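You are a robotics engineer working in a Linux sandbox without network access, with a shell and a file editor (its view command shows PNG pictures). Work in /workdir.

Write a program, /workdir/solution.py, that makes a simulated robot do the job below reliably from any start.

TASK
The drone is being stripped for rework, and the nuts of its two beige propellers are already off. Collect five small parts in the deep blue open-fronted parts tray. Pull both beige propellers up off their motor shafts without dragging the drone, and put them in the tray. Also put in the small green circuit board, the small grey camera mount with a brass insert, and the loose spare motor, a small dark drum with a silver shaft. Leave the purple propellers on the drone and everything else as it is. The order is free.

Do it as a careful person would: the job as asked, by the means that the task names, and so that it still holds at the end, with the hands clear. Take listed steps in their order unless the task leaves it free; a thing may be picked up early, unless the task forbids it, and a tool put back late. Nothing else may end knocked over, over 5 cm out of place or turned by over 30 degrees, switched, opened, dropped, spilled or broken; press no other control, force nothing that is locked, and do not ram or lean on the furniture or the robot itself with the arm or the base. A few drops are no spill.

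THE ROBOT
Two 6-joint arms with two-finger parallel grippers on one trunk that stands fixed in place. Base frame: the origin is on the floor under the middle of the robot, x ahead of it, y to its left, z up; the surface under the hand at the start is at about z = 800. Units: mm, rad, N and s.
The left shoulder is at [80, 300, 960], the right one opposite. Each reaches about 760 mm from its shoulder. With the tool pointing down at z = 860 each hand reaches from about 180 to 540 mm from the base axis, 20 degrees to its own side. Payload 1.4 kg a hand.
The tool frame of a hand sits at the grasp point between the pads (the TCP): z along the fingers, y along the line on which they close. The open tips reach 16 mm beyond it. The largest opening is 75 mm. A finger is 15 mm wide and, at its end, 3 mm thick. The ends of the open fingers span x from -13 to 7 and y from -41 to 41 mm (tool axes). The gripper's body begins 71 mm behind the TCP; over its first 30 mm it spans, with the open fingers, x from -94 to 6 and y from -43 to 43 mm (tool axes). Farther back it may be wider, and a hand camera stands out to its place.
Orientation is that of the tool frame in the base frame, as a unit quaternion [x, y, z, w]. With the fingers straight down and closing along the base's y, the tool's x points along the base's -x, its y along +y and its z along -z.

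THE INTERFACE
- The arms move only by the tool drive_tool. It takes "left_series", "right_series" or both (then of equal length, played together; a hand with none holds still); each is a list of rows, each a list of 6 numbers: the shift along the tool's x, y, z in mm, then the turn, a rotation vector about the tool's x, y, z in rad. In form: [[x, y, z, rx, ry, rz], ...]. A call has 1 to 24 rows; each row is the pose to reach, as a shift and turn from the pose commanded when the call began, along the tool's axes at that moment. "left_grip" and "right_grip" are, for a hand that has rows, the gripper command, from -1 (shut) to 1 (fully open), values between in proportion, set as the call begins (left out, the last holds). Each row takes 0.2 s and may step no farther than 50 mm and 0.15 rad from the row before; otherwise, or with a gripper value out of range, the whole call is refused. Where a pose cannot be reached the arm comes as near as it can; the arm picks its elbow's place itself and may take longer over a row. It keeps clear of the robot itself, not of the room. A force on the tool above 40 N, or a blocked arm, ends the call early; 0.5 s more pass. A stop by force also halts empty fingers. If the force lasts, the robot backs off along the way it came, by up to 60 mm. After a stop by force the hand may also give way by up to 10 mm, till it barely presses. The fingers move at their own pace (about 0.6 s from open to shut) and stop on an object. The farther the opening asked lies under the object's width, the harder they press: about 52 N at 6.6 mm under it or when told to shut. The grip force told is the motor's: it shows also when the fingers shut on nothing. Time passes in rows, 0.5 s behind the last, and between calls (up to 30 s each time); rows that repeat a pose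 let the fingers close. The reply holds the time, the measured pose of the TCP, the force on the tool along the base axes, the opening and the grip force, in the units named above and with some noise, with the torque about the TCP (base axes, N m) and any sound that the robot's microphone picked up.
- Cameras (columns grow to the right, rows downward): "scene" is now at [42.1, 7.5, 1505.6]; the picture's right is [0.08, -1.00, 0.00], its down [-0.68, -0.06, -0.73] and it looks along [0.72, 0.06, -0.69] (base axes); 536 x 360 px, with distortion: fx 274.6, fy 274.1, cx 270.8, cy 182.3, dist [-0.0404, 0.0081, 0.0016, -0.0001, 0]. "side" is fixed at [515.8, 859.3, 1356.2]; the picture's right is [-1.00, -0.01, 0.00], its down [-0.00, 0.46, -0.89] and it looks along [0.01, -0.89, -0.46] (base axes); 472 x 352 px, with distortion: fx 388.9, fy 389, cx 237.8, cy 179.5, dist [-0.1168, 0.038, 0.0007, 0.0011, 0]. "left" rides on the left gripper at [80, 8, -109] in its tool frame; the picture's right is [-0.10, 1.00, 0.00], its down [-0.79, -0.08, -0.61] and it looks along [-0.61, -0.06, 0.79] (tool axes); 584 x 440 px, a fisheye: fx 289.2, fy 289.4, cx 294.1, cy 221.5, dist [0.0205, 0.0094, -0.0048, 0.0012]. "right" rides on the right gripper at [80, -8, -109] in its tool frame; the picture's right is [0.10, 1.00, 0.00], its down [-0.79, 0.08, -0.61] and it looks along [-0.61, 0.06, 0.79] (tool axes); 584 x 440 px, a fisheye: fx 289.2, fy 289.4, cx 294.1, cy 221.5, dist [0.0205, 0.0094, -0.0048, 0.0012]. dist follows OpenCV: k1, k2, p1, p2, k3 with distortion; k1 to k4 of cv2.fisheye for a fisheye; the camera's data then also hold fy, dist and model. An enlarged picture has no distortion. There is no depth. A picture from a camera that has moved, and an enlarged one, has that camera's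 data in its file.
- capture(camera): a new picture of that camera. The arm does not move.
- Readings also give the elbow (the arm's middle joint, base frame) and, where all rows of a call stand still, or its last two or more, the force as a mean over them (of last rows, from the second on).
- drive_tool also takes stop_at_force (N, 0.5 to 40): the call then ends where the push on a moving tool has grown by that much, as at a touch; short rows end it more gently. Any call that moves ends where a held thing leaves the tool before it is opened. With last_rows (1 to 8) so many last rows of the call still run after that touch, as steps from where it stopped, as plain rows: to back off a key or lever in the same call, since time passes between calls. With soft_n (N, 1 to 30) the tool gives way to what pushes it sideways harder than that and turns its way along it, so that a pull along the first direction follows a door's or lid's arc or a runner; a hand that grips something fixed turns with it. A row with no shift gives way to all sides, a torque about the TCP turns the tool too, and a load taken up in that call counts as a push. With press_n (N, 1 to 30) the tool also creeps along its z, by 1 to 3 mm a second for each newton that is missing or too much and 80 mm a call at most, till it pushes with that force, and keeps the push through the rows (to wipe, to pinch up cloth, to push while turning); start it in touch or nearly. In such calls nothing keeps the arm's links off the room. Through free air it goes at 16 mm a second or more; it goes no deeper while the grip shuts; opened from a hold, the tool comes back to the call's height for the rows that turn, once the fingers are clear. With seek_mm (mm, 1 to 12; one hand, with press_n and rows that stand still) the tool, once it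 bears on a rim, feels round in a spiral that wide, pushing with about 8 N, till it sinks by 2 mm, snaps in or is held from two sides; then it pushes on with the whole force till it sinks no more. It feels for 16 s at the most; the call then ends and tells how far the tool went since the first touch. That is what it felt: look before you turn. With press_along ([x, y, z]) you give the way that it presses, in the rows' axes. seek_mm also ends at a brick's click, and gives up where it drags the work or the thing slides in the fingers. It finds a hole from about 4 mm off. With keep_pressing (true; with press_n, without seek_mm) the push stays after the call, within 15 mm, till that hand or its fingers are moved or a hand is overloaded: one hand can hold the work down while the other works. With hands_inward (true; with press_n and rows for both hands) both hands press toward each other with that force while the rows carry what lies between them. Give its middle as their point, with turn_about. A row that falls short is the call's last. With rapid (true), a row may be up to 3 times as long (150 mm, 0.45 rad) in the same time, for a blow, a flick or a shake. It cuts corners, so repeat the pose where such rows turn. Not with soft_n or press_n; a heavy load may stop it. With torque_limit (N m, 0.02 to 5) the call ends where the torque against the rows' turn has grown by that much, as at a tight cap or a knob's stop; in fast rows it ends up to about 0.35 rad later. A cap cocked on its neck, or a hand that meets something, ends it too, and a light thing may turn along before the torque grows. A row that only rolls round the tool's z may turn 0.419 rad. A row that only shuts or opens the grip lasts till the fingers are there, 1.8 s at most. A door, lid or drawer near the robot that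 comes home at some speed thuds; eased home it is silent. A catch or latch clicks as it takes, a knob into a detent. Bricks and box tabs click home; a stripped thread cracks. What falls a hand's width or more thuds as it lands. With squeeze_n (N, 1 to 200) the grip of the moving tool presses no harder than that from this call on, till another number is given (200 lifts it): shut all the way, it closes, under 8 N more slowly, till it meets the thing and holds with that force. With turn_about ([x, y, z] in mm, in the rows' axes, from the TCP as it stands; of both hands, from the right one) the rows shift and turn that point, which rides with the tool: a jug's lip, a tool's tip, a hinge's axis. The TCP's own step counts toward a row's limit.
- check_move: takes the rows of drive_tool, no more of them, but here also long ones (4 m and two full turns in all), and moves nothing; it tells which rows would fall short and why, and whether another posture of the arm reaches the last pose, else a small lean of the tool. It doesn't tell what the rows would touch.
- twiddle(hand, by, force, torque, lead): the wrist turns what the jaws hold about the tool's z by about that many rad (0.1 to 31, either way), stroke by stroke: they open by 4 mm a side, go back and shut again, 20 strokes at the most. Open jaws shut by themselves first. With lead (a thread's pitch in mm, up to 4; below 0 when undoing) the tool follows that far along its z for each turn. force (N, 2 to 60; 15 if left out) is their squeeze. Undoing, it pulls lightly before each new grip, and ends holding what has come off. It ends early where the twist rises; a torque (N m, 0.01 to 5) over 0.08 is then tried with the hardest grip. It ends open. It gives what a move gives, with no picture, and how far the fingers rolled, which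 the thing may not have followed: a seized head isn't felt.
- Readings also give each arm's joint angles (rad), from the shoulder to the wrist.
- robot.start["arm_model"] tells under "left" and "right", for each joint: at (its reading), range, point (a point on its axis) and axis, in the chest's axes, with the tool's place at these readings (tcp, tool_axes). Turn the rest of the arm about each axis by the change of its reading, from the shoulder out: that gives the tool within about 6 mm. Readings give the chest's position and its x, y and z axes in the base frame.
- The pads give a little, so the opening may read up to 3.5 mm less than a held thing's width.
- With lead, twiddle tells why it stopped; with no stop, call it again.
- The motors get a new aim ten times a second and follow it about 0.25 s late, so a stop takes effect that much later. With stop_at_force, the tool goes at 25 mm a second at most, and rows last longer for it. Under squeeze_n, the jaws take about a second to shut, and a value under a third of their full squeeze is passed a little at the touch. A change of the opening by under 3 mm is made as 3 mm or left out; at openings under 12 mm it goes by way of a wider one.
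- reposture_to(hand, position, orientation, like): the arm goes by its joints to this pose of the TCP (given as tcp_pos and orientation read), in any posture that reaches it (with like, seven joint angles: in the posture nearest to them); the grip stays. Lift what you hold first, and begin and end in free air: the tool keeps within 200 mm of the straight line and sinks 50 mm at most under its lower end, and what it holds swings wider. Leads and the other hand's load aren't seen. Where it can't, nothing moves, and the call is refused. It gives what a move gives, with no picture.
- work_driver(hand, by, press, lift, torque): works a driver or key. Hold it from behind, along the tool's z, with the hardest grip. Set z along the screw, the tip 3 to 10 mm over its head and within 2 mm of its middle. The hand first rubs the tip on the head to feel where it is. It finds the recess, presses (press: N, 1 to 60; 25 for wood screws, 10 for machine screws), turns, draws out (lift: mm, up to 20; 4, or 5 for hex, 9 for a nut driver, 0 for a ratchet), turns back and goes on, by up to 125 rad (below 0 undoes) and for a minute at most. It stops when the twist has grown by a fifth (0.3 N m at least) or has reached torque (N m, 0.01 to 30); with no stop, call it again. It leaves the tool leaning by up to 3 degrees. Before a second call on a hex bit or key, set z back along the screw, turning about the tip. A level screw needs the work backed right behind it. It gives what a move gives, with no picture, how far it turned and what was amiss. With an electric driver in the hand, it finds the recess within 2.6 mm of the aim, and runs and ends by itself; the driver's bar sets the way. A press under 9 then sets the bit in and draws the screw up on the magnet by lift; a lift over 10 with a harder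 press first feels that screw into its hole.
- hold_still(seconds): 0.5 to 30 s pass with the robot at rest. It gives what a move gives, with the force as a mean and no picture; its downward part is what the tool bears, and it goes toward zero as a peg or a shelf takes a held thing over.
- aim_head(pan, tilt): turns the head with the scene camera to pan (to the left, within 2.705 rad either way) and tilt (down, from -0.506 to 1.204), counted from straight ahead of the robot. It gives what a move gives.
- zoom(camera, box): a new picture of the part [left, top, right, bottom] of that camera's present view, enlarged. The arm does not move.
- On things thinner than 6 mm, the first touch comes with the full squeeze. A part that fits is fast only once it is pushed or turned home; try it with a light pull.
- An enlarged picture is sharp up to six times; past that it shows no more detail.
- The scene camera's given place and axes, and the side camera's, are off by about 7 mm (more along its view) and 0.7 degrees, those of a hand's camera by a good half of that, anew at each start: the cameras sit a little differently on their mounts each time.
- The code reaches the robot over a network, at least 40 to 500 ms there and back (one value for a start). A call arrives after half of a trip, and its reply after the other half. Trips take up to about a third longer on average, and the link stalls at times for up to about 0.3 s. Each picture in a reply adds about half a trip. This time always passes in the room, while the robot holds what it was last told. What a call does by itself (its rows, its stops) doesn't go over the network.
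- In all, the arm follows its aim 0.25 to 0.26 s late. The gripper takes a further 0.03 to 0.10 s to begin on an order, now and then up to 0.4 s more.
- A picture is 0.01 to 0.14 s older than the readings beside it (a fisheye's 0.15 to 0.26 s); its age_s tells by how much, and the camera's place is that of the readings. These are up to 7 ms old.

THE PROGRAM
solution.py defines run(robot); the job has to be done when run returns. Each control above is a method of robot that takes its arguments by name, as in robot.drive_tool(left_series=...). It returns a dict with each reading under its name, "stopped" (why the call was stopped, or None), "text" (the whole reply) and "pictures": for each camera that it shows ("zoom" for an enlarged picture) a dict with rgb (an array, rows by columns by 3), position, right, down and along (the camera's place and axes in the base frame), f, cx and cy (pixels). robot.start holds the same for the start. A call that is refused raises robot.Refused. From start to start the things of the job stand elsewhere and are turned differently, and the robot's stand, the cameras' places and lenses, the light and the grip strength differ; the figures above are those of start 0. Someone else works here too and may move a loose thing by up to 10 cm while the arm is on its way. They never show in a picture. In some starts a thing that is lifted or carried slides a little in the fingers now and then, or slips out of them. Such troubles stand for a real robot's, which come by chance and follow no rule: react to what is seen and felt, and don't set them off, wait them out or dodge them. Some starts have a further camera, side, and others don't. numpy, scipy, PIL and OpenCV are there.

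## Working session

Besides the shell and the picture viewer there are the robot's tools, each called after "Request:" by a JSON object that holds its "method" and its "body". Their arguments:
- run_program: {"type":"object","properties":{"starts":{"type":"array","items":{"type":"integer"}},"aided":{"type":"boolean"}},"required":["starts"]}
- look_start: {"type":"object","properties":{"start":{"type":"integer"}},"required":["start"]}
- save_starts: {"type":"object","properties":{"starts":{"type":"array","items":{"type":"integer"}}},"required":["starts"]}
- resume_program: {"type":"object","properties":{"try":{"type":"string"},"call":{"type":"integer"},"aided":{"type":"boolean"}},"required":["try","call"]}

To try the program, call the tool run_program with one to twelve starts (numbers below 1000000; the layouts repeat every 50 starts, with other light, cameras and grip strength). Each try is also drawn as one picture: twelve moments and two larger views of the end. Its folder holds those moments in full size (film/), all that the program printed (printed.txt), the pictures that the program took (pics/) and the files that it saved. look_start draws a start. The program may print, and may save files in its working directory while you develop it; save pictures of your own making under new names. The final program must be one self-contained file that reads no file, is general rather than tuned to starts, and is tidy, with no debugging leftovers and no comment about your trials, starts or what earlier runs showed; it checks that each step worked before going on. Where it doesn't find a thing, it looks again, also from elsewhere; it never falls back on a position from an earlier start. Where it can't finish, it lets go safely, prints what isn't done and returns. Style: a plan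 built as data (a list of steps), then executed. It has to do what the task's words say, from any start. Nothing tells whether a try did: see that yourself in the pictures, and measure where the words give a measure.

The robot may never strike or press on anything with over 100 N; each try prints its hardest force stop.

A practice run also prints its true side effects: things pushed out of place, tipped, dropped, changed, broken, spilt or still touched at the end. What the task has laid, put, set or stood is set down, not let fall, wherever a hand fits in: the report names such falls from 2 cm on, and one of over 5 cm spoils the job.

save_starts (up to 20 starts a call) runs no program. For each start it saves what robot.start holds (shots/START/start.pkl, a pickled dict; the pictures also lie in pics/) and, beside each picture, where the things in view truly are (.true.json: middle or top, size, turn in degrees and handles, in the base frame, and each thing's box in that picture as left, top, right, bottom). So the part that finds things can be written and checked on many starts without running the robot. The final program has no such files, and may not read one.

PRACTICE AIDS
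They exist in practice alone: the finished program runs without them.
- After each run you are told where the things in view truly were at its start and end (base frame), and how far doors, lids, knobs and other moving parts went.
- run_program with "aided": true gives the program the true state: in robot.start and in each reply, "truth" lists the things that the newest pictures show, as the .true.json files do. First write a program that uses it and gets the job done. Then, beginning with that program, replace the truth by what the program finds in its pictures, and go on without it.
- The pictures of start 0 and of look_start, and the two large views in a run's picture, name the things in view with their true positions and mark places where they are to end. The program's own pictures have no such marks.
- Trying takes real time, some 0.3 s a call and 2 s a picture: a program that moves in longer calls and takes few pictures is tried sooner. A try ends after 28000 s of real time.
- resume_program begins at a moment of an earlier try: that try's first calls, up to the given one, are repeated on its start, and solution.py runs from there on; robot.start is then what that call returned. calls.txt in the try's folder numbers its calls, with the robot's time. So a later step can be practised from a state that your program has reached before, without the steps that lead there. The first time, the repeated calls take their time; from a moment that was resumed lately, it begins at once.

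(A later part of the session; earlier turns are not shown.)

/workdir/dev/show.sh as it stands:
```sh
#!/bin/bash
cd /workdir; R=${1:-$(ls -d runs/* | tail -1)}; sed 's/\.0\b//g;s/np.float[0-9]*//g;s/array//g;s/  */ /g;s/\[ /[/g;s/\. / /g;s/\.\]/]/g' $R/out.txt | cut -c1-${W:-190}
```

Request:
{"method": "run_program", "body": {"starts": [1,3,5,6,7,13,19,21,0,2,4,11], "aided": true}}

```text
start 1: the program ran to its end; ended at 369 s after 213 calls; force stops 0; side effects: none; picture: runs/026_start1/film.png
truly, at the start (base frame, mm): propeller middle [716.0, 18.0, 842.0], turned -90.0 degrees; parts bin middle [452.0, 189.0, 862.0], turned 151.0 degrees; propeller middle [696.0, -174.0, 842.0], turned -90.0 degrees; spare motor middle [542.0, 21.0, 802.0], turned -31.0 degrees; circuit board middle [340.0, -13.0, 801.0], turned 66.0 degrees; printed camera mount middle [462.0, -20.0, 807.0], turned -103.0 degrees; brass insert middle [462.0, -20.0, 817.0], slid to -0.0 (shut 0.0, open 5.0); front left motor middle [698.0, -161.0, 831.0], turned to 0.0 degrees (shut 0.0, open 360.0); circuit board middle [650.0, 340.0, 806.0], turned -82.0 degrees; spare motor's bell middle [542.0, 21.0, 811.0], turned to -0.0 degrees (shut 0.0, open 360.0); battery pack middle [660.0, 500.0, 824.0], turned -90.0 degrees; racing drone middle [768.0, -72.0, 853.0], turned 117.0 degrees; front right motor middle [703.0, 20.0, 831.0], turned to 0.0 degrees (shut 0.0, open 360.0); solder reel middle [745.0, 220.0, 843.0], turned to -0.0 degrees (shut 0.0, open 360.0)
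truly, at the end (base frame, mm): propeller middle [717.0, 21.0, 842.0], turned -87.0 degrees; parts bin middle [452.0, 189.0, 862.0], turned 151.0 degrees; propeller middle [394.0, -199.0, 804.0], turned -117.0 degrees; spare motor middle [542.0, 21.0, 802.0], turned -31.0 degrees; circuit board middle [340.0, -13.0, 801.0], turned 66.0 degrees; printed camera mount middle [462.0, -20.0, 807.0], turned -103.0 degrees; brass insert middle [462.0, -20.0, 817.0], slid to -0.0 (shut 0.0, open 5.0); spare motor's bell middle [542.0, 21.0, 811.0], turned to -0.0 degrees (shut 0.0, open 360.0); front left motor middle [695.0, -158.0, 831.0], turned to 7.9 degrees (shut 0.0, open 360.0); front right motor middle [703.0, 22.0, 831.0], turned to 4.0 degrees (shut 0.0, open 360.0); racing drone middle [767.0, -71.0, 853.0], turned 115.0 degrees; front battery strap middle [790.0, -72.0, 865.0], turned to -0.1 degrees (shut -12.0, open 35.0); silicone work mat middle [798.0, -75.0, 808.0], turned -90.0 degrees; rear battery strap middle [815.0, -67.0, 865.0], turned to 0.0 degrees (shut -12.0, open 35.0); propeller middle [823.0, -156.0, 842.0], turned -91.0 degrees; rear left motor middle [831.0, -165.0, 831.0], turned to -0.0 degrees (shut 0.0, open 360.0)
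truly, parts that move: brass insert slides from 0 (shut) to 5 (open) mm: -0 at the start, -0 to -0 on the way, -0 at the end; front left motor turns from 0 (shut) to 360 (open) degrees: 0 at the start, -4.4 to 7.9 on the way, 7.9 at the end; spare motor's bell turns from 0 (shut) to 360 (open) degrees: -0 at the start, -0 to -0 on the way, -0 at the end; front right motor turns from 0 (shut) to 360 (open) degrees: 0 at the start, 0 to 4.5 on the way, 4 at the end; solder reel turns from 0 (shut) to 360 (open) degrees: -0 at the start, -0 to -0 on the way, -0 at the end; front battery strap turns from -12 (shut) to 35 (open) degrees: -0 at the start, -0.1 to -0 on the way, -0.1 at the end; rear battery strap turns from -12 (shut) to 35 (open) degrees: 0 at the start, 0 to 0 on the way, 0 at the end; rear right motor turns from 0 (shut) to 360 (open) degrees: 0 at the start, 0 to 0 on the way, -0 at the end

start 3: the program ran to its end; ended at 446 s after 243 calls; force stops 0; side effects: none; picture: runs/026_start3/film.png
truly, at the start (base frame, mm): propeller middle [766.0, 118.0, 842.0], turned -90.0 degrees; parts bin middle [490.0, 420.0, 862.0], turned -7.0 degrees; propeller middle [746.0, -74.0, 842.0], turned -90.0 degrees; spare motor middle [476.0, 215.0, 802.0], turned 97.0 degrees; circuit board middle [409.0, 241.0, 801.0], turned 114.0 degrees; printed camera mount middle [495.0, 89.0, 807.0], turned -139.0 degrees; spare motor's bell middle [476.0, 215.0, 811.0], turned to -0.0 degrees (shut 0.0, open 360.0); brass insert middle [495.0, 89.0, 817.0], slid to 0.0 (shut 0.0, open 5.0); circuit board middle [700.0, 440.0, 806.0], turned -82.0 degrees; front left motor middle [748.0, -61.0, 831.0], turned to 0.0 degrees (shut 0.0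, open 360.0)
truly, at the end (base frame, mm): propeller middle [455.0, -78.0, 804.0], turned -172.0 degrees; parts bin middle [490.0, 420.0, 862.0], turned -7.0 degrees; propeller middle [749.0, -74.0, 842.0], turned -89.0 degrees; circuit board middle [409.0, 241.0, 801.0], turned 114.0 degrees; printed camera mount middle [495.0, 89.0, 807.0], turned -139.0 degrees; brass insert middle [495.0, 89.0, 817.0], slid to 0.0 (shut 0.0, open 5.0); spare motor's bell middle [476.0, 215.0, 811.0], turned to -0.0 degrees (shut 0.0, open 360.0); front left motor middle [751.0, -61.0, 831.0], turned to -0.7 degrees (shut 0.0, open 360.0); front right motor middle [752.0, 120.0, 831.0], turned to -0.3 degrees (shut 0.0, open 360.0); racing drone middle [819.0, 30.0, 853.0], turned 118.0 degrees; front battery strap middle [842.0, 29.0, 865.0], turned to -0.1 degrees (shut -12.0, open 35.0); silicone work mat middle [848.0, 25.0, 808.0], turned -90.0 degrees; rear battery strap middle [867.0, 36.0, 865.0], turned to -0.0 degrees (shut -12.0, open 35.0); propeller nut middle [887.0, -61.0, 848.0], turned -89.0 degrees; propeller middle [879.0, -53.0, 842.0], turned -89.0 degrees; rear left motor middle [887.0, -61.0, 831.0], turned to -0.0 degrees (shut 0.0, open 360.0)
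truly, parts that move: spare motor's bell turns from 0 (shut) to 360 (open) degrees: -0 at the start, -0 to -0 on the way, -0 at the end; brass insert slides from 0 (shut) to 5 (open) mm: 0 at the start, 0 to 0 on the way, 0 at the end; front left motor turns from 0 (shut) to 360 (open) degrees: 0 at the start, -0.7 to 2.3 on the way, -0.7 at the end; front battery strap turns from -12 (shut) to 35 (open) degrees: -0 at the start, -0.1 to -0 on the way, -0.1 at the end; rear left motor turns from 0 (shut) to 360 (open) degrees: 0 at the start, 0 to 0 on the way, -0 at the end; rear battery strap turns from -12 (shut) to 35 (open) degrees: 0 at the start, 0 to 0 on the way, -0 at the end; front right motor turns from 0 (shut) to 360 (open) degrees: 0 at the start, -0.4 to 0 on the way, -0.3 at the end; solder reel turns from 0 (shut) to 360 (open) degrees: -0 at the start, -0 to -0 on the way, -0 at the end

start 5: the program ran to its end; ended at 414 s after 201 calls; force stops 0; side effects: none; picture: runs/026_start5/film.png
truly, at the start (base frame, mm): propeller middle [716.0, -32.0, 842.0], turned -90.0 degrees; parts bin middle [454.0, 244.0, 862.0], turned 128.0 degrees; propeller middle [696.0, -224.0, 842.0], turned -90.0 degrees; spare motor middle [474.0, 34.0, 802.0], turned -33.0 degrees; circuit board middle [388.0, 72.0, 801.0], turned -81.0 degrees; printed camera mount middle [532.0, -166.0, 807.0], turned -28.0 degrees; circuit board middle [650.0, 290.0, 806.0], turned -82.0 degrees; brass insert middle [532.0, -166.0, 817.0], slid to -0.0 (shut 0.0, open 5.0); battery pack middle [660.0, 450.0, 824.0], turned -90.0 degrees; spare motor's bell middle [474.0, 34.0, 811.0], turned to -0.0 degrees (shut 0.0, open 360.0); solder reel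 middle [745.0, 170.0, 843.0], turned to -0.0 degrees (shut 0.0, open 360.0); black wire of the red pack middle [663.0, 525.0, 817.0]; solder dispenser middle [736.0, 170.0, 829.0], turned -90.0 degrees; red wire of the red pack middle [672.0, 525.0, 817.0]; battery pack middle [740.0, 480.0, 824.0], turned -90.0 degrees; battery checker middle [800.0, 290.0, 817.0], turned -86.0 degrees
truly, at the end (base frame, mm): propeller middle [480.0, 508.0, 804.0], turned -89.0 degrees; parts bin middle [454.0, 244.0, 862.0], turned 128.0 degrees; propeller middle [699.0, -224.0, 842.0], turned -98.0 degrees; circuit board middle [388.0, 72.0, 801.0], turned -81.0 degrees; printed camera mount middle [532.0, -166.0, 807.0], turned -28.0 degrees; black wire of the red pack middle [663.0, 525.0, 817.0]; battery pack middle [660.0, 450.0, 824.0], turned -90.0 degrees; red wire of the red pack middle [672.0, 525.0, 817.0]; plug of the red pack middle [660.0, 577.0, 809.0], turned 0.0 degrees; battery pack middle [665.0, 660.0, 824.0], turned -90.0 degrees; battery pack middle [740.0, 480.0, 824.0], turned -90.0 degrees; black wire of the green pack middle [743.0, 555.0, 817.0]; circuit board middle [650.0, 290.0, 806.0], turned -82.0 degrees; red wire of the green pack middle [752.0, 555.0, 817.0]; plug of the green pack middle [740.0, 607.0, 809.0], turned 0.0 degrees; black wire of the yellow pack middle [668.0, 735.0, 817.0]
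truly, parts that move: brass insert slides from 0 (shut) to 5 (open) mm: -0 at the start, -0 to -0 on the way, -0 at the end; spare motor's bell turns from 0 (shut) to 360 (open) degrees: -0 at the start, -0 to -0 on the way, -0 at the end; solder reel turns from 0 (shut) to 360 (open) degrees: -0 at the start, -0 to -0 on the way, -0 at the end; front left motor turns from 0 (shut) to 360 (open) degrees: 0 at the start, -9.9 to 0 on the way, -9.9 at the end; front right motor turns from 0 (shut) to 360 (open) degrees: 0 at the start, -1.4 to 0 on the way, -1.3 at the end; front battery strap turns from -12 (shut) to 35 (open) degrees: -0 at the start, -0.1 to -0 on the way, -0.1 at the end; rear left motor turns from 0 (shut) to 360 (open) degrees: 0 at the start, 0 to 0 on the way, -0 at the end; rear battery strap turns from -12 (shut) to 35 (open) degrees: 0 at the start, 0 to 0 on the way, 0 at the end

start 6: the program ran to its end; ended at 364 s after 201 calls; force stops 0; side effects: none; picture: runs/026_start6/film.png
truly, at the start (base frame, mm): propeller middle [716.0, 18.0, 842.0], turned -90.0 degrees; parts bin middle [436.0, 207.0, 862.0], turned -107.0 degrees; propeller middle [696.0, -174.0, 842.0], turned -90.0 degrees; spare motor middle [457.0, 62.0, 802.0], turned 119.0 degrees; circuit board middle [455.0, 6.0, 801.0], turned -89.0 degrees; printed camera mount middle [474.0, -62.0, 807.0], turned 166.0 degrees; spare motor's bell middle [457.0, 62.0, 811.0], turned to -0.0 degrees (shut 0.0, open 360.0); brass insert middle [474.0, -62.0, 817.0], slid to -0.0 (shut 0.0, open 5.0); circuit board middle [650.0, 340.0, 806.0], turned -82.0 degrees; battery pack middle [660.0, 500.0, 824.0], turned -90.0 degrees; front left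 motor middle [698.0, -161.0, 831.0], turned to 0.0 degrees (shut 0.0, open 360.0); solder reel middle [745.0, 220.0, 843.0], turned to -0.0 degrees (shut 0.0, open 360.0); solder dispenser middle [736.0, 220.0, 829.0], turned -90.0 degrees; black wire of the red pack middle [663.0, 575.0, 817.0]; red wire of the red pack middle [672.0, 575.0, 817.0]; battery checker middle [800.0, 340.0, 817.0], turned -86.0 degrees
truly, at the end (base frame, mm): propeller middle [476.0, 423.0, 804.0], turned 178.0 degrees; parts bin middle [439.0, 225.0, 862.0], turned -105.0 degrees; propeller middle [701.0, -176.0, 842.0], turned -87.0 degrees; circuit board middle [455.0, 6.0, 801.0], turned -89.0 degrees; printed camera mount middle [474.0, -62.0, 807.0], turned 166.0 degrees; battery pack middle [660.0, 500.0, 824.0], turned -90.0 degrees; circuit board middle [650.0, 340.0, 806.0], turned -82.0 degrees; black wire of the red pack middle [663.0, 575.0, 817.0]; red wire of the red pack middle [672.0, 575.0, 817.0]; plug of the red pack middle [660.0, 627.0, 809.0], turned 0.0 degrees; battery pack middle [740.0, 530.0, 824.0], turned -90.0 degrees; black wire of the green pack middle [743.0, 605.0, 817.0]; red wire of the green pack middle [752.0, 605.0, 817.0]; battery pack middle [665.0, 710.0, 824.0], turned -90.0 degrees; solder reel middle [745.0, 220.0, 843.0], turned to -0.0 degrees (shut 0.0, open 360.0); battery checker middle [800.0, 340.0, 817.0], turned -86.0 degrees
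truly, parts that move: spare motor's bell turns from 0 (shut) to 360 (open) degrees: -0 at the start, -0 to -0 on the way, -0 at the end; brass insert slides from 0 (shut) to 5 (open) mm: -0 at the start, -0 to -0 on the way, -0 at the end; front left motor turns from 0 (shut) to 360 (open) degrees: 0 at the start, 0 to 2 on the way, 1.4 at the end; solder reel turns from 0 (shut) to 360 (open) degrees: -0 at the start, -0 to -0 on the way, -0 at the end; front right motor turns from 0 (shut) to 360 (open) degrees: 0 at the start, -1.5 to 9.1 on the way, 4.3 at the end; rear left motor turns from 0 (shut) to 360 (open) degrees: 0 at the start, 0 to 0 on the way, -0 at the end; front battery strap turns from -12 (shut) to 35 (open) degrees: -0 at the start, -0.1 to 0.1 on the way, -0.1 at the end; rear battery strap turns from -12 (shut) to 35 (open) degrees: 0 at the start, 0 to 0 on the way, 0 at the end

start 7: the program ran to its end; ended at 421 s after 244 calls; force stops 0; side effects: none; picture: runs/026_start7/film.png
truly, at the start (base frame, mm): propeller middle [716.0, 68.0, 842.0], turned -90.0 degrees; parts bin middle [448.0, 274.0, 862.0], turned -74.0 degrees; propeller middle [696.0, -124.0, 842.0], turned -90.0 degrees; spare motor middle [567.0, 111.0, 802.0], turned 158.0 degrees; circuit board middle [395.0, 142.0, 801.0], turned -97.0 degrees; printed camera mount middle [535.0, -63.0, 807.0], turned -69.0 degrees; spare motor's bell middle [567.0, 111.0, 811.0], turned to -0.0 degrees (shut 0.0, open 360.0); front left motor middle [698.0, -111.0, 831.0], turned to 0.0 degrees (shut 0.0, open 360.0); circuit board middle [650.0, 390.0, 806.0], turned -82.0 degrees; battery pack middle [660.0, 550.0, 824.0], turned -90.0 degrees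; solder reel middle [745.0, 270.0, 843.0], turned to -0.0 degrees (shut 0.0, open 360.0); solder dispenser middle [736.0, 270.0, 829.0], turned -90.0 degrees
truly, at the end (base frame, mm): propeller middle [717.0, 69.0, 842.0], turned -91.0 degrees; parts bin middle [448.0, 274.0, 862.0], turned -74.0 degrees; propeller middle [412.0, -9.0, 804.0], turned -112.0 degrees; circuit board middle [395.0, 142.0, 801.0], turned -97.0 degrees; printed camera mount middle [535.0, -63.0, 807.0], turned -69.0 degrees; brass insert middle [535.0, -63.0, 817.0], slid to -0.0 (shut 0.0, open 5.0); spare motor's bell middle [567.0, 111.0, 811.0], turned to -0.0 degrees (shut 0.0, open 360.0); front right motor middle [704.0, 71.0, 831.0], turned to 0.5 degrees (shut 0.0, open 360.0); front left motor middle [694.0, -109.0, 831.0], turned to -8.3 degrees (shut 0.0, open 360.0); racing drone middle [767.0, -23.0, 853.0], turned 115.0 degrees; front battery strap middle [789.0, -24.0, 865.0], turned to -0.0 degrees (shut -12.0, open 35.0); rear battery strap middle [815.0, -19.0, 865.0], turned to -0.0 degrees (shut -12.0, open 35.0); silicone work mat middle [798.0, -25.0, 808.0], turned -90.0 degrees; solder reel middle [745.0, 270.0, 843.0], turned to -0.0 degrees (shut 0.0, open 360.0); propeller nut middle [839.0, 64.0, 849.0], turned -92.0 degrees; propeller middle [848.0, 71.0, 842.0], turned -92.0 degrees
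truly, parts that move: spare motor's bell turns from 0 (shut) to 360 (open) degrees: -0 at the start, -0 to -0 on the way, -0 at the end; front left motor turns from 0 (shut) to 360 (open) degrees: 0 at the start, -8.3 to 0 on the way, -8.3 at the end; solder reel turns from 0 (shut) to 360 (open) degrees: -0 at the start, -0 to -0 on the way, -0 at the end; front right motor turns from 0 (shut) to 360 (open) degrees: 0 at the start, -1.3 to 0.6 on the way, 0.5 at the end; front battery strap turns from -12 (shut) to 35 (open) degrees: -0 at the start, -0.1 to -0 on the way, -0 at the end; rear right motor turns from 0 (shut) to 360 (open) degrees: 0 at the start, 0 to 0 on the way, 0 at the end; rear battery strap turns from -12 (shut) to 35 (open) degrees: 0 at the start, 0 to 0 on the way, -0 at the end; rear left motor turns from 0 (shut) to 360 (open) degrees: 0 at the start, 0 to 0 on the way, 0 at the end

start 13: the program ran to its end; ended at 377 s after 213 calls; force stops 0; side effects: none; picture: runs/026_start13/film.png
truly, at the start (base frame, mm): propeller middle [766.0, 18.0, 842.0], turned -90.0 degrees; parts bin middle [525.0, 350.0, 862.0], turned -65.0 degrees; propeller middle [746.0, -174.0, 842.0], turned -90.0 degrees; circuit board middle [528.0, 141.0, 801.0], turned 57.0 degrees; printed camera mount middle [452.0, -25.0, 807.0], turned 82.0 degrees; brass insert middle [452.0, -25.0, 817.0], slid to -0.0 (shut 0.0, open 5.0); spare motor's bell middle [609.0, -28.0, 811.0], turned to -0.0 degrees (shut 0.0, open 360.0); front left motor middle [748.0, -161.0, 831.0], turned to 0.0 degrees (shut 0.0, open 360.0); circuit board middle [700.0, 340.0, 806.0], turned -82.0 degrees
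truly, at the end (base frame, mm): propeller middle [409.0, 510.0, 804.0], turned -113.0 degrees; parts bin middle [525.0, 350.0, 862.0], turned -65.0 degrees; propeller middle [750.0, -174.0, 842.0], turned -96.0 degrees; circuit board middle [528.0, 141.0, 801.0], turned 57.0 degrees; printed camera mount middle [452.0, -25.0, 807.0], turned 82.0 degrees; battery pack middle [710.0, 500.0, 824.0], turned -90.0 degrees; black wire of the red pack middle [713.0, 575.0, 817.0]; red wire of the red pack middle [722.0, 575.0, 817.0]; plug of the red pack middle [710.0, 627.0, 809.0], turned 0.0 degrees; circuit board middle [700.0, 340.0, 806.0], turned -82.0 degrees; battery pack middle [715.0, 710.0, 824.0], turned -90.0 degrees; battery pack middle [790.0, 530.0, 824.0], turned -90.0 degrees; black wire of the green pack middle [793.0, 605.0, 817.0]; red wire of the green pack middle [802.0, 605.0, 817.0]; black wire of the yellow pack middle [718.0, 785.0, 817.0]; plug of the green pack middle [790.0, 657.0, 809.0], turned 0.0 degrees
truly, parts that move: brass insert slides from 0 (shut) to 5 (open) mm: -0 at the start, -0 to -0 on the way, -0 at the end; spare motor's bell turns from 0 (shut) to 360 (open) degrees: -0 at the start, -0 to -0 on the way, -0 at the end; front left motor turns from 0 (shut) to 360 (open) degrees: 0 at the start, -7.4 to 0 on the way, -7.4 at the end; front battery strap turns from -12 (shut) to 35 (open) degrees: -0 at the start, -0.1 to -0 on the way, -0.1 at the end; rear left motor turns from 0 (shut) to 360 (open) degrees: 0 at the start, 0 to 0 on the way, -0 at the end; rear battery strap turns from -12 (shut) to 35 (open) degrees: 0 at the start, 0 to 0 on the way, -0 at the end; front right motor turns from 0 (shut) to 360 (open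) degrees: 0 at the start, -0.8 to 0 on the way, -0.8 at the end; rear right motor turns from 0 (shut) to 360 (open) degrees: 0 at the start, 0 to 0 on the way, -0 at the end

start 19: the program ran to its end; ended at 420 s after 226 calls; force stops 0; side effects: none; picture: runs/026_start19/film.png
truly, at the start (base frame, mm): propeller middle [666.0, -82.0, 842.0], turned -90.0 degrees; parts bin middle [431.0, 307.0, 862.0], turned 24.0 degrees; propeller middle [646.0, -274.0, 842.0], turned -90.0 degrees; spare motor middle [547.0, -127.0, 802.0], turned 141.0 degrees; circuit board middle [309.0, 61.0, 801.0], turned 31.0 degrees; printed camera mount middle [472.0, -220.0, 807.0], turned 26.0 degrees; brass insert middle [472.0, -220.0, 817.0], slid to -0.0 (shut 0.0, open 5.0); circuit board middle [600.0, 240.0, 806.0], turned -82.0 degrees; battery pack middle [610.0, 400.0, 824.0], turned -90.0 degrees; spare motor's bell middle [547.0, -127.0, 811.0], turned to -0.0 degrees (shut 0.0, open 360.0); front left motor middle [648.0, -261.0, 831.0], turned to 0.0 degrees (shut 0.0, open 360.0); black wire of the red pack middle [613.0, 475.0, 817.0]; red wire of the red pack middle [622.0, 475.0, 817.0]; plug of the red pack middle [610.0, 527.0, 809.0], turned 0.0 degrees; battery pack middle [690.0, 430.0, 824.0], turned -90.0 degrees; front right motor middle [653.0, -80.0, 831.0], turned to 0.0 degrees (shut 0.0, open 360.0)
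truly, at the end (base frame, mm): propeller middle [667.0, -81.0, 842.0], turned -86.0 degrees; parts bin middle [431.0, 307.0, 862.0], turned 24.0 degrees; propeller middle [448.0, 6.0, 804.0], turned -88.0 degrees; spare motor middle [547.0, -127.0, 802.0], turned 141.0 degrees; circuit board middle [309.0, 61.0, 801.0], turned 31.0 degrees; printed camera mount middle [472.0, -220.0, 807.0], turned 26.0 degrees; spare motor's bell middle [547.0, -127.0, 811.0], turned to -0.0 degrees (shut 0.0, open 360.0); front right motor middle [653.0, -79.0, 831.0], turned to 4.5 degrees (shut 0.0, open 360.0); solder reel middle [695.0, 120.0, 843.0], turned to -0.0 degrees (shut 0.0, open 360.0); solder dispenser middle [686.0, 120.0, 829.0], turned -90.0 degrees; circuit board middle [600.0, 240.0, 806.0], turned -82.0 degrees; racing drone middle [718.0, -172.0, 853.0], turned 116.0 degrees; front left motor middle [647.0, -260.0, 831.0], turned to -9.6 degrees (shut 0.0, open 360.0); front battery strap middle [741.0, -173.0, 865.0], turned to -0.0 degrees (shut -12.0, open 35.0); propeller middle [798.0, -77.0, 842.0], turned -90.0 degrees; rear right motor middle [789.0, -84.0, 831.0], turned to -0.0 degrees (shut 0.0, open 360.0)
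truly, parts that move: brass insert slides from 0 (shut) to 5 (open) mm: -0 at the start, -0 to -0 on the way, -0 at the end; spare motor's bell turns from 0 (shut) to 360 (open) degrees: -0 at the start, -0 to -0 on the way, -0 at the end; front left motor turns from 0 (shut) to 360 (open) degrees: 0 at the start, -9.8 to 0 on the way, -9.6 at the end; front right motor turns from 0 (shut) to 360 (open) degrees: 0 at the start, 0 to 7 on the way, 4.5 at the end; front battery strap turns from -12 (shut) to 35 (open) degrees: -0 at the start, -0.1 to -0 on the way, -0 at the end; rear left motor turns from 0 (shut) to 360 (open) degrees: 0 at the start, 0 to 0 on the way, -0 at the end; rear battery strap turns from -12 (shut) to 35 (open) degrees: 0 at the start, 0 to 0 on the way, -0 at the end; solder reel turns from 0 (shut) to 360 (open) degrees: -0 at the start, -0 to -0 on the way, -0 at the end

start 21: the program ran to its end; ended at 248 s after 157 calls; force stops 0; side effects: none; picture: runs/026_start21/film.png
truly, at the start (base frame, mm): propeller middle [716.0, 68.0, 842.0], turned -90.0 degrees; parts bin middle [475.0, 402.0, 862.0], turned 74.0 degrees; propeller middle [696.0, -124.0, 842.0], turned -90.0 degrees; spare motor middle [424.0, 144.0, 802.0], turned 3.0 degrees; circuit board middle [349.0, 200.0, 801.0], turned -178.0 degrees; printed camera mount middle [517.0, 7.0, 807.0], turned -32.0 degrees; spare motor's bell middle [424.0, 144.0, 811.0], turned to -0.0 degrees (shut 0.0, open 360.0); circuit board middle [650.0, 390.0, 806.0], turned -82.0 degrees; solder reel middle [745.0, 270.0, 843.0], turned to -0.0 degrees (shut 0.0, open 360.0); solder dispenser middle [736.0, 270.0, 829.0], turned -90.0 degrees;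 brass insert middle [517.0, 7.0, 817.0], slid to -0.0 (shut 0.0, open 5.0); battery pack middle [660.0, 550.0, 824.0], turned -90.0 degrees; front right motor middle [703.0, 70.0, 831.0], turned to 0.0 degrees (shut 0.0, open 360.0); battery checker middle [800.0, 390.0, 817.0], turned -86.0 degrees; board holder middle [845.0, 275.0, 813.0], turned -90.0 degrees; front left motor middle [698.0, -111.0, 831.0], turned to 0.0 degrees (shut 0.0, open 360.0)
truly, at the end (base frame, mm): propeller middle [517.0, 626.0, 804.0], turned -81.0 degrees; parts bin middle [475.0, 402.0, 862.0], turned 74.0 degrees; propeller middle [700.0, -124.0, 842.0], turned -96.0 degrees; circuit board middle [349.0, 200.0, 801.0], turned -178.0 degrees; printed camera mount middle [517.0, 7.0, 807.0], turned -32.0 degrees
truly, parts that move: spare motor's bell turns from 0 (shut) to 360 (open) degrees: -0 at the start, -0 to -0 on the way, -0 at the end; solder reel turns from 0 (shut) to 360 (open) degrees: -0 at the start, -0 to -0 on the way, -0 at the end; brass insert slides from 0 (shut) to 5 (open) mm: -0 at the start, -0 to -0 on the way, -0 at the end; front right motor turns from 0 (shut) to 360 (open) degrees: 0 at the start, -0.5 to 0.1 on the way, -0.4 at the end; front left motor turns from 0 (shut) to 360 (open) degrees: 0 at the start, -7.4 to 0 on the way, -7.4 at the end; rear left motor turns from 0 (shut) to 360 (open) degrees: 0 at the start, 0 to 0 on the way, -0 at the end; front battery strap turns from -12 (shut) to 35 (open) degrees: -0 at the start, -0.1 to -0 on the way, -0.1 at the end; rear battery strap turns from -12 (shut) to 35 (open) degrees: 0 at the start, 0 to 0 on the way, -0 at the end

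start 0: the program ran to its end; ended at 482 s after 224 calls; force stops 0; side effects: none; picture: runs/026_start0/film.png
truly, at the start (base frame, mm): propeller middle [716.0, 68.0, 842.0], turned -90.0 degrees; parts bin middle [478.0, 302.0, 862.0], turned 167.0 degrees; propeller middle [696.0, -124.0, 842.0], turned -90.0 degrees; spare motor middle [594.0, 6.0, 802.0], turned -168.0 degrees; circuit board middle [473.0, -12.0, 801.0], turned -137.0 degrees; printed camera mount middle [415.0, -11.0, 807.0], turned 52.0 degrees; brass insert middle [415.0, -11.0, 817.0], slid to 0.0 (shut 0.0, open 5.0); front left motor middle [698.0, -111.0, 831.0], turned to 0.0 degrees (shut 0.0, open 360.0); circuit board middle [650.0, 390.0, 806.0], turned -82.0 degrees; spare motor's bell middle [594.0, 6.0, 811.0], turned to -0.0 degrees (shut 0.0, open 360.0); battery pack middle [660.0, 550.0, 824.0], turned -90.0 degrees; solder reel middle [745.0, 270.0, 843.0], turned to -0.0 degrees (shut 0.0, open 360.0); solder dispenser middle [736.0, 270.0, 829.0], turned -90.0 degrees
truly, at the end (base frame, mm): propeller middle [463.0, 601.0, 804.0], turned -168.0 degrees; parts bin middle [478.0, 302.0, 862.0], turned 167.0 degrees; propeller middle [701.0, -125.0, 842.0], turned -93.0 degrees; circuit board middle [473.0, -12.0, 801.0], turned -137.0 degrees; printed camera mount middle [415.0, -11.0, 807.0], turned 52.0 degrees; black wire of the red pack middle [663.0, 625.0, 817.0]; battery pack middle [660.0, 550.0, 824.0], turned -90.0 degrees; red wire of the red pack middle [672.0, 625.0, 817.0]; plug of the red pack middle [660.0, 677.0, 809.0], turned 0.0 degrees; battery pack middle [665.0, 760.0, 824.0], turned -90.0 degrees; battery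 pack middle [740.0, 580.0, 824.0], turned -90.0 degrees; black wire of the green pack middle [743.0, 655.0, 817.0]; red wire of the green pack middle [752.0, 655.0, 817.0]; plug of the green pack middle [740.0, 707.0, 809.0], turned 0.0 degrees; circuit board middle [650.0, 390.0, 806.0], turned -82.0 degrees; black wire of the yellow pack middle [668.0, 835.0, 817.0]
truly, parts that move: brass insert slides from 0 (shut) to 5 (open) mm: 0 at the start, 0 to 0 on the way, 0 at the end; front left motor turns from 0 (shut) to 360 (open) degrees: 0 at the start, -4.7 to 0 on the way, -4.7 at the end; spare motor's bell turns from 0 (shut) to 360 (open) degrees: -0 at the start, -0 to -0 on the way, -0 at the end; solder reel turns from 0 (shut) to 360 (open) degrees: -0 at the start, -0 to -0 on the way, -0 at the end; front battery strap turns from -12 (shut) to 35 (open) degrees: -0 at the start, -0.1 to -0 on the way, -0.1 at the end; rear left motor turns from 0 (shut) to 360 (open) degrees: 0 at the start, 0 to 0 on the way, -0 at the end; rear battery strap turns from -12 (shut) to 35 (open) degrees: 0 at the start, 0 to 0 on the way, -0 at the end; front right motor turns from 0 (shut) to 360 (open) degrees: 0 at the start, -1.2 to 0.1 on the way, -1.2 at the end

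start 2: the program ran to its end; ended at 428 s after 210 calls; force stops 0; side effects: none; picture: runs/026_start2/film.png
truly, at the start (base frame, mm): propeller middle [666.0, 68.0, 842.0], turned -90.0 degrees; parts bin middle [402.0, 288.0, 862.0], turned -180.0 degrees; propeller middle [646.0, -124.0, 842.0], turned -90.0 degrees; spare motor middle [427.0, 141.0, 802.0], turned -48.0 degrees; circuit board middle [497.0, 70.0, 801.0], turned 24.0 degrees; printed camera mount middle [367.0, 83.0, 807.0], turned 110.0 degrees; spare motor's bell middle [427.0, 141.0, 811.0], turned to -0.0 degrees (shut 0.0, open 360.0); brass insert middle [367.0, 83.0, 817.0], slid to 0.0 (shut 0.0, open 5.0); circuit board middle [600.0, 390.0, 806.0], turned -82.0 degrees; solder reel middle [695.0, 270.0, 843.0], turned to -0.0 degrees (shut 0.0, open 360.0); solder dispenser middle [686.0, 270.0, 829.0], turned -90.0 degrees; front left motor middle [648.0, -111.0, 831.0], turned to 0.0 degrees (shut 0.0, open 360.0); battery pack middle [610.0, 550.0, 824.0], turned -90.0 degrees; front right motor middle [653.0, 70.0, 831.0], turned to 0.0 degrees (shut 0.0, open 360.0); battery checker middle [750.0, 390.0, 817.0], turned -86.0 degrees; black wire of the red pack middle [613.0, 625.0, 817.0]
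truly, at the end (base frame, mm): propeller middle [402.0, 495.0, 804.0], turned -156.0 degrees; parts bin middle [402.0, 288.0, 862.0], turned -180.0 degrees; propeller middle [649.0, -123.0, 842.0], turned -89.0 degrees; circuit board middle [497.0, 70.0, 801.0], turned 24.0 degrees; printed camera mount middle [367.0, 83.0, 807.0], turned 110.0 degrees; battery pack middle [610.0, 550.0, 824.0], turned -90.0 degrees; circuit board middle [600.0, 390.0, 806.0], turned -82.0 degrees; black wire of the red pack middle [613.0, 625.0, 817.0]; red wire of the red pack middle [622.0, 625.0, 817.0]; plug of the red pack middle [610.0, 677.0, 809.0], turned 0.0 degrees; battery pack middle [690.0, 580.0, 824.0], turned -90.0 degrees; black wire of the green pack middle [693.0, 655.0, 817.0]; battery pack middle [615.0, 760.0, 824.0], turned -90.0 degrees; red wire of the green pack middle [702.0, 655.0, 817.0]; plug of the green pack middle [690.0, 707.0, 809.0], turned 0.0 degrees; spare motor's bell middle [427.0, 141.0, 811.0], turned to -0.0 degrees (shut 0.0, open 360.0)
truly, parts that move: spare motor's bell turns from 0 (shut) to 360 (open) degrees: -0 at the start, -0 to -0 on the way, -0 at the end; brass insert slides from 0 (shut) to 5 (open) mm: 0 at the start, 0 to 0 on the way, 0 at the end; solder reel turns from 0 (shut) to 360 (open) degrees: -0 at the start, -0 to -0 on the way, -0 at the end; front left motor turns from 0 (shut) to 360 (open) degrees: 0 at the start, -0.1 to 1.8 on the way, 0.8 at the end; front right motor turns from 0 (shut) to 360 (open) degrees: 0 at the start, -0.9 to 0.6 on the way, -0.9 at the end; rear left motor turns from 0 (shut) to 360 (open) degrees: 0 at the start, 0 to 0 on the way, -0 at the end; front battery strap turns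 from -12 (shut) to 35 (open) degrees: -0 at the start, -0.1 to -0 on the way, -0.1 at the end; rear battery strap turns from -12 (shut) to 35 (open) degrees: 0 at the start, 0 to 0 on the way, -0 at the end

start 4: the program ran to its end; ended at 252 s after 124 calls; force stops 0; side effects: none; picture: runs/026_start4/film.png
truly, at the start (base frame, mm): propeller middle [666.0, -82.0, 842.0], turned -90.0 degrees; parts bin middle [389.0, 206.0, 862.0], turned 118.0 degrees; propeller middle [646.0, -274.0, 842.0], turned -90.0 degrees; circuit board middle [477.0, 13.0, 801.0], turned -3.0 degrees; printed camera mount middle [449.0, -218.0, 807.0], turned -46.0 degrees; brass insert middle [449.0, -218.0, 817.0], slid to 0.0 (shut 0.0, open 5.0); circuit board middle [600.0, 240.0, 806.0], turned -82.0 degrees; battery pack middle [610.0, 400.0, 824.0], turned -90.0 degrees; spare motor's bell middle [528.0, -114.0, 811.0], turned to -0.0 degrees (shut 0.0, open 360.0); front left motor middle [648.0, -261.0, 831.0], turned to 0.0 degrees (shut 0.0, open 360.0); black wire of the red pack middle [613.0, 475.0, 817.0]; red wire of the red pack middle [622.0, 475.0, 817.0]; plug of the red pack middle [610.0, 527.0, 809.0], turned 0.0 degrees; battery pack middle [690.0, 430.0, 824.0], turned -90.0 degrees; front right motor middle [653.0, -80.0, 831.0], turned to 0.0 degrees (shut 0.0, open 360.0); solder reel middle [695.0, 120.0, 843.0], turned to -0.0 degrees (shut 0.0, open 360.0)
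truly, at the end (base frame, mm): propeller middle [667.0, -74.0, 844.0], turned -50.0 degrees; parts bin middle [389.0, 206.0, 862.0], turned 118.0 degrees; propeller middle [652.0, -274.0, 842.0], turned -110.0 degrees; circuit board middle [477.0, 13.0, 801.0], turned -3.0 degrees; printed camera mount middle [449.0, -218.0, 807.0], turned -46.0 degrees
truly, parts that move: brass insert slides from 0 (shut) to 5 (open) mm: 0 at the start, 0 to 0 on the way, 0 at the end; spare motor's bell turns from 0 (shut) to 360 (open) degrees: -0 at the start, -0 to -0 on the way, -0 at the end; front left motor turns from 0 (shut) to 360 (open) degrees: 0 at the start, -22.3 to 0 on the way, -22.3 at the end; front right motor turns from 0 (shut) to 360 (open) degrees: 0 at the start, -27.7 to 46.6 on the way, 43.4 at the end; solder reel turns from 0 (shut) to 360 (open) degrees: -0 at the start, -0 to -0 on the way, -0 at the end; front battery strap turns from -12 (shut) to 35 (open) degrees: -0 at the start, -0.1 to -0 on the way, -0 at the end; rear left motor turns from 0 (shut) to 360 (open) degrees: 0 at the start, 0 to 0 on the way, -0 at the end; rear battery strap turns from -12 (shut) to 35 (open) degrees: 0 at the start, 0 to 0 on the way, -0 at the end
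pull: the left fingers missed the blade
pull: the left fingers missed the blade

start 11: the program ran to its end; ended at 438 s after 224 calls; force stops 0; side effects: none; picture: runs/026_start11/film.png
truly, at the start (base frame, mm): propeller middle [766.0, 18.0, 842.0], turned -90.0 degrees; parts bin middle [481.0, 271.0, 862.0], turned 109.0 degrees; propeller middle [746.0, -174.0, 842.0], turned -90.0 degrees; spare motor middle [594.0, 107.0, 802.0], turned -39.0 degrees; circuit board middle [404.0, 21.0, 801.0], turned -75.0 degrees; printed camera mount middle [520.0, 114.0, 807.0], turned 114.0 degrees; circuit board middle [700.0, 340.0, 806.0], turned -82.0 degrees; battery pack middle [710.0, 500.0, 824.0], turned -90.0 degrees; front left motor middle [748.0, -161.0, 831.0], turned to 0.0 degrees (shut 0.0, open 360.0); spare motor's bell middle [594.0, 107.0, 811.0], turned to -0.0 degrees (shut 0.0, open 360.0); battery pack middle [790.0, 530.0, 824.0], turned -90.0 degrees
truly, at the end (base frame, mm): propeller middle [768.0, 18.0, 842.0], turned -91.0 degrees; parts bin middle [481.0, 271.0, 862.0], turned 109.0 degrees; propeller middle [453.0, -134.0, 804.0], turned -131.0 degrees; spare motor middle [594.0, 107.0, 802.0], turned -39.0 degrees; circuit board middle [404.0, 21.0, 801.0], turned -75.0 degrees; printed camera mount middle [520.0, 114.0, 807.0], turned 114.0 degrees; brass insert middle [520.0, 114.0, 817.0], slid to 0.0 (shut 0.0, open 5.0); spare motor's bell middle [594.0, 107.0, 811.0], turned to -0.0 degrees (shut 0.0, open 360.0); front left motor middle [745.0, -161.0, 831.0], turned to -5.5 degrees (shut 0.0, open 360.0); front right motor middle [754.0, 20.0, 831.0], turned to 0.4 degrees (shut 0.0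, open 360.0); racing drone middle [817.0, -74.0, 853.0], turned 115.0 degrees; front battery strap middle [840.0, -75.0, 865.0], turned to -0.0 degrees (shut -12.0, open 35.0); rear battery strap middle [866.0, -70.0, 865.0], turned to -0.0 degrees (shut -12.0, open 35.0); silicone work mat middle [848.0, -75.0, 808.0], turned -90.0 degrees; propeller middle [874.0, -159.0, 842.0], turned -91.0 degrees; rear left motor middle [881.0, -167.0, 831.0], turned to 0.0 degrees (shut 0.0, open 360.0)
truly, parts that move: front left motor turns from 0 (shut) to 360 (open) degrees: 0 at the start, -5.5 to 0 on the way, -5.5 at the end; spare motor's bell turns from 0 (shut) to 360 (open) degrees: -0 at the start, -0 to -0 on the way, -0 at the end; front right motor turns from 0 (shut) to 360 (open) degrees: 0 at the start, -0.9 to 0.4 on the way, 0.4 at the end; front battery strap turns from -12 (shut) to 35 (open) degrees: -0 at the start, -0.1 to -0 on the way, -0 at the end; solder reel turns from 0 (shut) to 360 (open) degrees: -0 at the start, -0 to -0 on the way, -0 at the end; rear battery strap turns from -12 (shut) to 35 (open) degrees: 0 at the start, 0 to 0 on the way, -0 at the end; rear right motor turns from 0 (shut) to 360 (open) degrees: 0 at the start, 0 to 0 on the way, 0 at the end; rear left motor turns from 0 (shut) to 360 (open) degrees: 0 at the start, 0 to 0 on the way, 0 at the end
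```

```bash
cd /workdir; for r in runs/026_*; do s=${r##*t}; side=$(grep SIDE $r/out.txt | awk '{print $3}'); dev/show.sh $r | grep -E "RESULT|STOPPED|Error" | sed "s/^/$s $side /; s/pics [0-9]* [0-9]*//" | cut -c1-110; done | awk '{k=$5" "$6" "$9; print k, "|", $1,$2,$7,$11,$12,$13,$NF}' | sort
```

```text
direct 20 35 | 0 left left 12.5 12.5 12.5 1]
direct 20 35 | 1 right right 11.2 11.2 11.2 1]
direct 20 35 | 11 right right 11.2 11.2 11.2 1]
direct 20 35 | 13 left left 12.6 12.6 12.3 1]
direct 20 35 | 19 right left 11 11 11 2]
direct 20 35 | 2 left left 12.3 11.2 11.2 4]
direct 20 35 | 3 left right 12.8 12.8 12.8 1]
direct 20 35 | 5 left left 12.8 12.8 12.8 2]
direct 20 35 | 6 left left 11.2 11.2 11.2 4]
direct 20 35 | 7 right left 11 11 11 2]
direct 7 0 | 1 right right 11.8 11.5 11.5 1]
direct 7 0 | 11 right right 11.2 11.2 11.2 1]
direct 7 0 | 13 left left 13.4 13.4 13.4 1]
direct 7 0 | 19 right left 11.5 11.5 11.5 1]
direct 7 0 | 2 left left 10.1 MISS T[410, 9]
direct 7 0 | 3 left right 13.3 13.3 13.3 1]
direct 7 0 | 5 left left 9.9 MISS T[484, 6]
direct 7 0 | 7 right left 11.6 11.6 11.6 1]
direct 7 28 | 0 left left 11.9 11.9 11.9 6]
direct 7 28 | 1 right right 11.2 11.2 11.2 1]
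direct 7 28 | 11 right right 11.2 11.2 11.2 2]
direct 7 28 | 19 right left 11.2 11.2 11.2 1]
direct 7 28 | 2 left left 12.9 12.9 11.5 5]
direct 7 28 | 21 left left 7.8 MISS T[518, 3]
direct 7 28 | 3 left right 13.1 13.1 13.1 1]
direct 7 28 | 5 left left 7.7 MISS T[479, 6]
direct 7 28 | 6 left left 12.8 12.8 12.8 0]
direct 7 28 | 7 right left 11.6 11.6 11.6 1]
slide 20 0 | 1 right right 9.8 MISS T[387, 3]
slide 20 0 | 11 right right 11.2 11.2 11.2 1]
slide 20 0 | 13 left left 0 MISS T[430, 0]
slide 20 0 | 19 right left 11.2 11.2 11 0]
slide 20 0 | 2 left left 12.9 12.9 12.9 1]
slide 20 0 | 21 left left 0 MISS T[522, 0]
slide 20 0 | 3 left right 12.8 12.8 12.8 1]
slide 20 0 | 6 left left 9.6 MISS T[487, 3]
slide 20 0 | 7 right left 11.3 11.3 11.3 1]
slide 20 7 | 0 left left 12.8 12.8 12.8 2]
slide 20 7 | 5 left left 12.2 12.2 12.2 3]
slide 50 14 | 0 left left 3.2 MISS T[470, 31]
slide 50 14 | 1 right right 3 MISS T[399, 29]
slide 50 14 | 11 right right 3.2 MISS T[453, 26]
slide 50 14 | 13 left left 4.5 MISS T[414, 22]
slide 50 14 | 19 right left 2.2 MISS T[449, 25]
slide 50 14 | 2 left left 3.1 MISS T[415, 31]
slide 50 14 | 3 left right 12.6 12.4 12.4 1]
slide 50 14 | 5 left left 7 MISS T[483, 9]
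slide 50 14 | 6 left left 5.6 MISS T[480, 18]
slide 50 14 | 7 right left 11 11 11 1]
slide 7 0 | 1 right right 11 11 11 3]
slide 7 0 | 11 right right 11.5 11.5 11.5 1]
slide 7 0 | 13 left left 9.2 MISS T[414, 9]
slide 7 0 | 19 right left 11.5 11.5 11.5 1]
slide 7 0 | 2 left left 10.1 MISS T[412, 1]
slide 7 0 | 3 left right 13.3 13.3 13.3 1]
slide 7 0 | 5 left left 13.3 13.3 13.3 1]
slide 7 0 | 6 left left 9.6 MISS T[480, 1]
slide 7 0 | 7 right left 11.6 11.6 11.6 2]
slide 7 14 | 0 left left 12.5 12.5 12.5 3]
slide 7 14 | 1 right right 6 MISS T[389, 12]
slide 7 14 | 11 right right 11.5 11.5 11.5 2]
slide 7 14 | 13 left left 5.3 MISS T[427, 19]
slide 7 14 | 19 right left 5.6 MISS T[448, 18]
slide 7 14 | 2 left left 6.2 MISS T[416, 12]
slide 7 14 | 3 left right 13.1 13.1 13.1 1]
slide 7 14 | 5 left left 6 MISS T[487, 15]
slide 7 14 | 6 left left 6.4 MISS T[484, 10]
slide 7 14 | 7 right left 11.6 11.6 11.6 2]
slide 7 28 | 0 left left 13.3 13.3 13.3 1]
slide 7 28 | 1 right right 11.5 11.5 11.5 2]
slide 7 28 | 11 right right 6.1 MISS T[447, 9]
slide 7 28 | 13 left left 11.5 11.5 11.5 1]
slide 7 28 | 19 right left 11.5 11.5 11.5 2]
slide 7 28 | 2 left left 13.2 13.2 13.2 1]
slide 7 28 | 21 left left 6.8 MISS T[521, 5]
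slide 7 28 | 3 left right 11.9 11.9 11.9 1]
slide 7 28 | 5 left left 6.3 MISS T[483, 8]
slide 7 28 | 6 left left 6.4 MISS T[482, 13]
slide 7 28 | 7 right left 11.6 11.6 11.6 1]
stopped in (left | 0 left row the held thing th
stopped in (left | 13 left row the held thing t
stopped in (left | 6 left row the held thing th
stopped in (right | 11 right row the held thing now
```

```bash
cd /workdir; for s in 0 13 6 11; do echo == $s; dev/show.sh runs/026_start$s | grep -vE "glide|fix|seen|TEXT" | grep -B5 STOPPED | cut -c1-130 | head -12; done; echo; dev/show.sh runs/026_start5 | grep -E "TRIAL|down \[|slid|shut" | cut -c1-100 | head -24
```

```text
== 0
[156] RESULT direct 7 left lean 28 w 11.9 11.9 11.9 pics 151 156 T[446, 584, 824, -153, 6]
[161] TRIAL direct [0] 7 left
[161] grip propeller left lean 0 13 63 38
[167] down [-0.4 1.3 1.6] T[447, 586, 804, -153, 0]
[168] shut 12.5 [0.3 -1.4 2.1] T[442, 588, 804, -159, 0]
[173] STOPPED stopped in row 15 (left hand): the held thing left the tool; the commanded pose is now the measured one
== 13
[125] RESULT slide 7 left lean 28 w 11.5 11.5 11.5 pics 120 125 T[427, 508, 832, -96, 1]
[130] TRIAL direct [28, 35] 7 left
[130] grip propeller left lean 28 13 63 28
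[136] down [-0 0.8 -0.6] T[424, 508, 804, -96, 0]
[137] shut 12.9 [-2.2 0.2 0.8] T[424, 509, 804, -97, 0]
[140] STOPPED stopped in row 13 (left hand): the held thing left the tool; the commanded pose is now the measured one
== 6
[132] RESULT direct 7 left lean 28 w 12.8 12.8 12.8 pics 127 132 T[481, 429, 826, -166, 0]
[137] TRIAL direct [0] 7 left
[137] grip propeller left lean 0 13 63 38
[143] down [-0.8 -0.1 1.1] T[481, 428, 804, -166, 0]
[144] shut 13.2 [-1.4 0.3 1 ] T[480, 427, 804, -166, 0]
[147] STOPPED stopped in row 15 (left hand): the held thing left the tool; the commanded pose is now the measured one
== 11
[117] RESULT slide 7 right lean 14 w 11.5 11.5 11.5 pics 112 117 T[450, -126, 835, -144, 2]
[122] TRIAL slide [28, 35] 7 right
[122] grip propeller right lean 28 13 35 24
[128] down [-5.7 -1.2 3.3] T[446, -127, 804, -144, 0]
[130] slid 15.8 [-0.5 -1.7 0.5] T[446, -127, 804, -143, 0]
[131] STOPPED stopped in row 3 (right hand): the held thing left the tool; the commanded pose is now the measured one

[35] shut 0.7 [-0.8 0.1 -1.9 0.5 -0.1 -0.1] T[695, -224, 842, -97, 0] T[769, -122, 853, 117, 0]
[45] shut 0.9 [0.8 -0.2 -0.5 -0.8 -0.5 0.4] T[717, -32, 842, -89, 0] T[771, -121, 853, 118, 0]
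[84] TRIAL slide [0, 7] 20 left
[90] down [-8.7 -0.7 0.9] T[487, 530, 804, -57, 0]
[92] slid 15.8 [0.5 -1.6 -1.2] T[489, 526, 804, -66, 0]
[93] shut 12.2 [2.9 -0.5 -1.4] T[487, 525, 803, -65, 1]
[100] RESULT slide 20 left lean 7 w 12.2 12.2 12.2 pics 95 100 T[488, 528, 821, -65, 3]
[105] TRIAL slide [14] 7 left
[111] down [-8.6 0 2.5] T[488, 528, 804, -65, 0]
[113] slid 16.3 [-1.9 -1.3 -0.5] T[488, 527, 804, -66, 0]
[114] shut 6 [-2.3 -2.7 -3.9] T[487, 522, 805, -71, 15]
[114] RESULT slide 7 left lean 14 w 6 MISS T[487, 522, 805, -71, 15]
[117] TRIAL slide [28, 35] 7 left
[123] down [-8.3 0.4 5 ] T[486, 522, 804, -70, 0]
[125] slid 16 [0.1 -0.9 -1 ] T[486, 522, 804, -71, 0]
[126] shut 6.3 [-0.2 -1.6 -2 ] T[483, 518, 804, -76, 8]
[126] RESULT slide 7 left lean 28 w 6.3 MISS T[483, 518, 804, -76, 8]
[129] TRIAL direct [28, 35] 7 left
[135] down [-0.9 -0.1 0.5] T[483, 518, 804, -76, 0]
[136] shut 7.7 [-2.8 -2 1.8] T[479, 514, 803, -82, 6]
[139] TRIAL direct [0] 7 left
[145] down [-0.8 -0.3 1.2] T[479, 514, 804, -82, 0]
[146] shut 9.9 [0 0.7 1.2] T[484, 509, 803, -82, 6]
[149] TRIAL slide [0] 7 left
```

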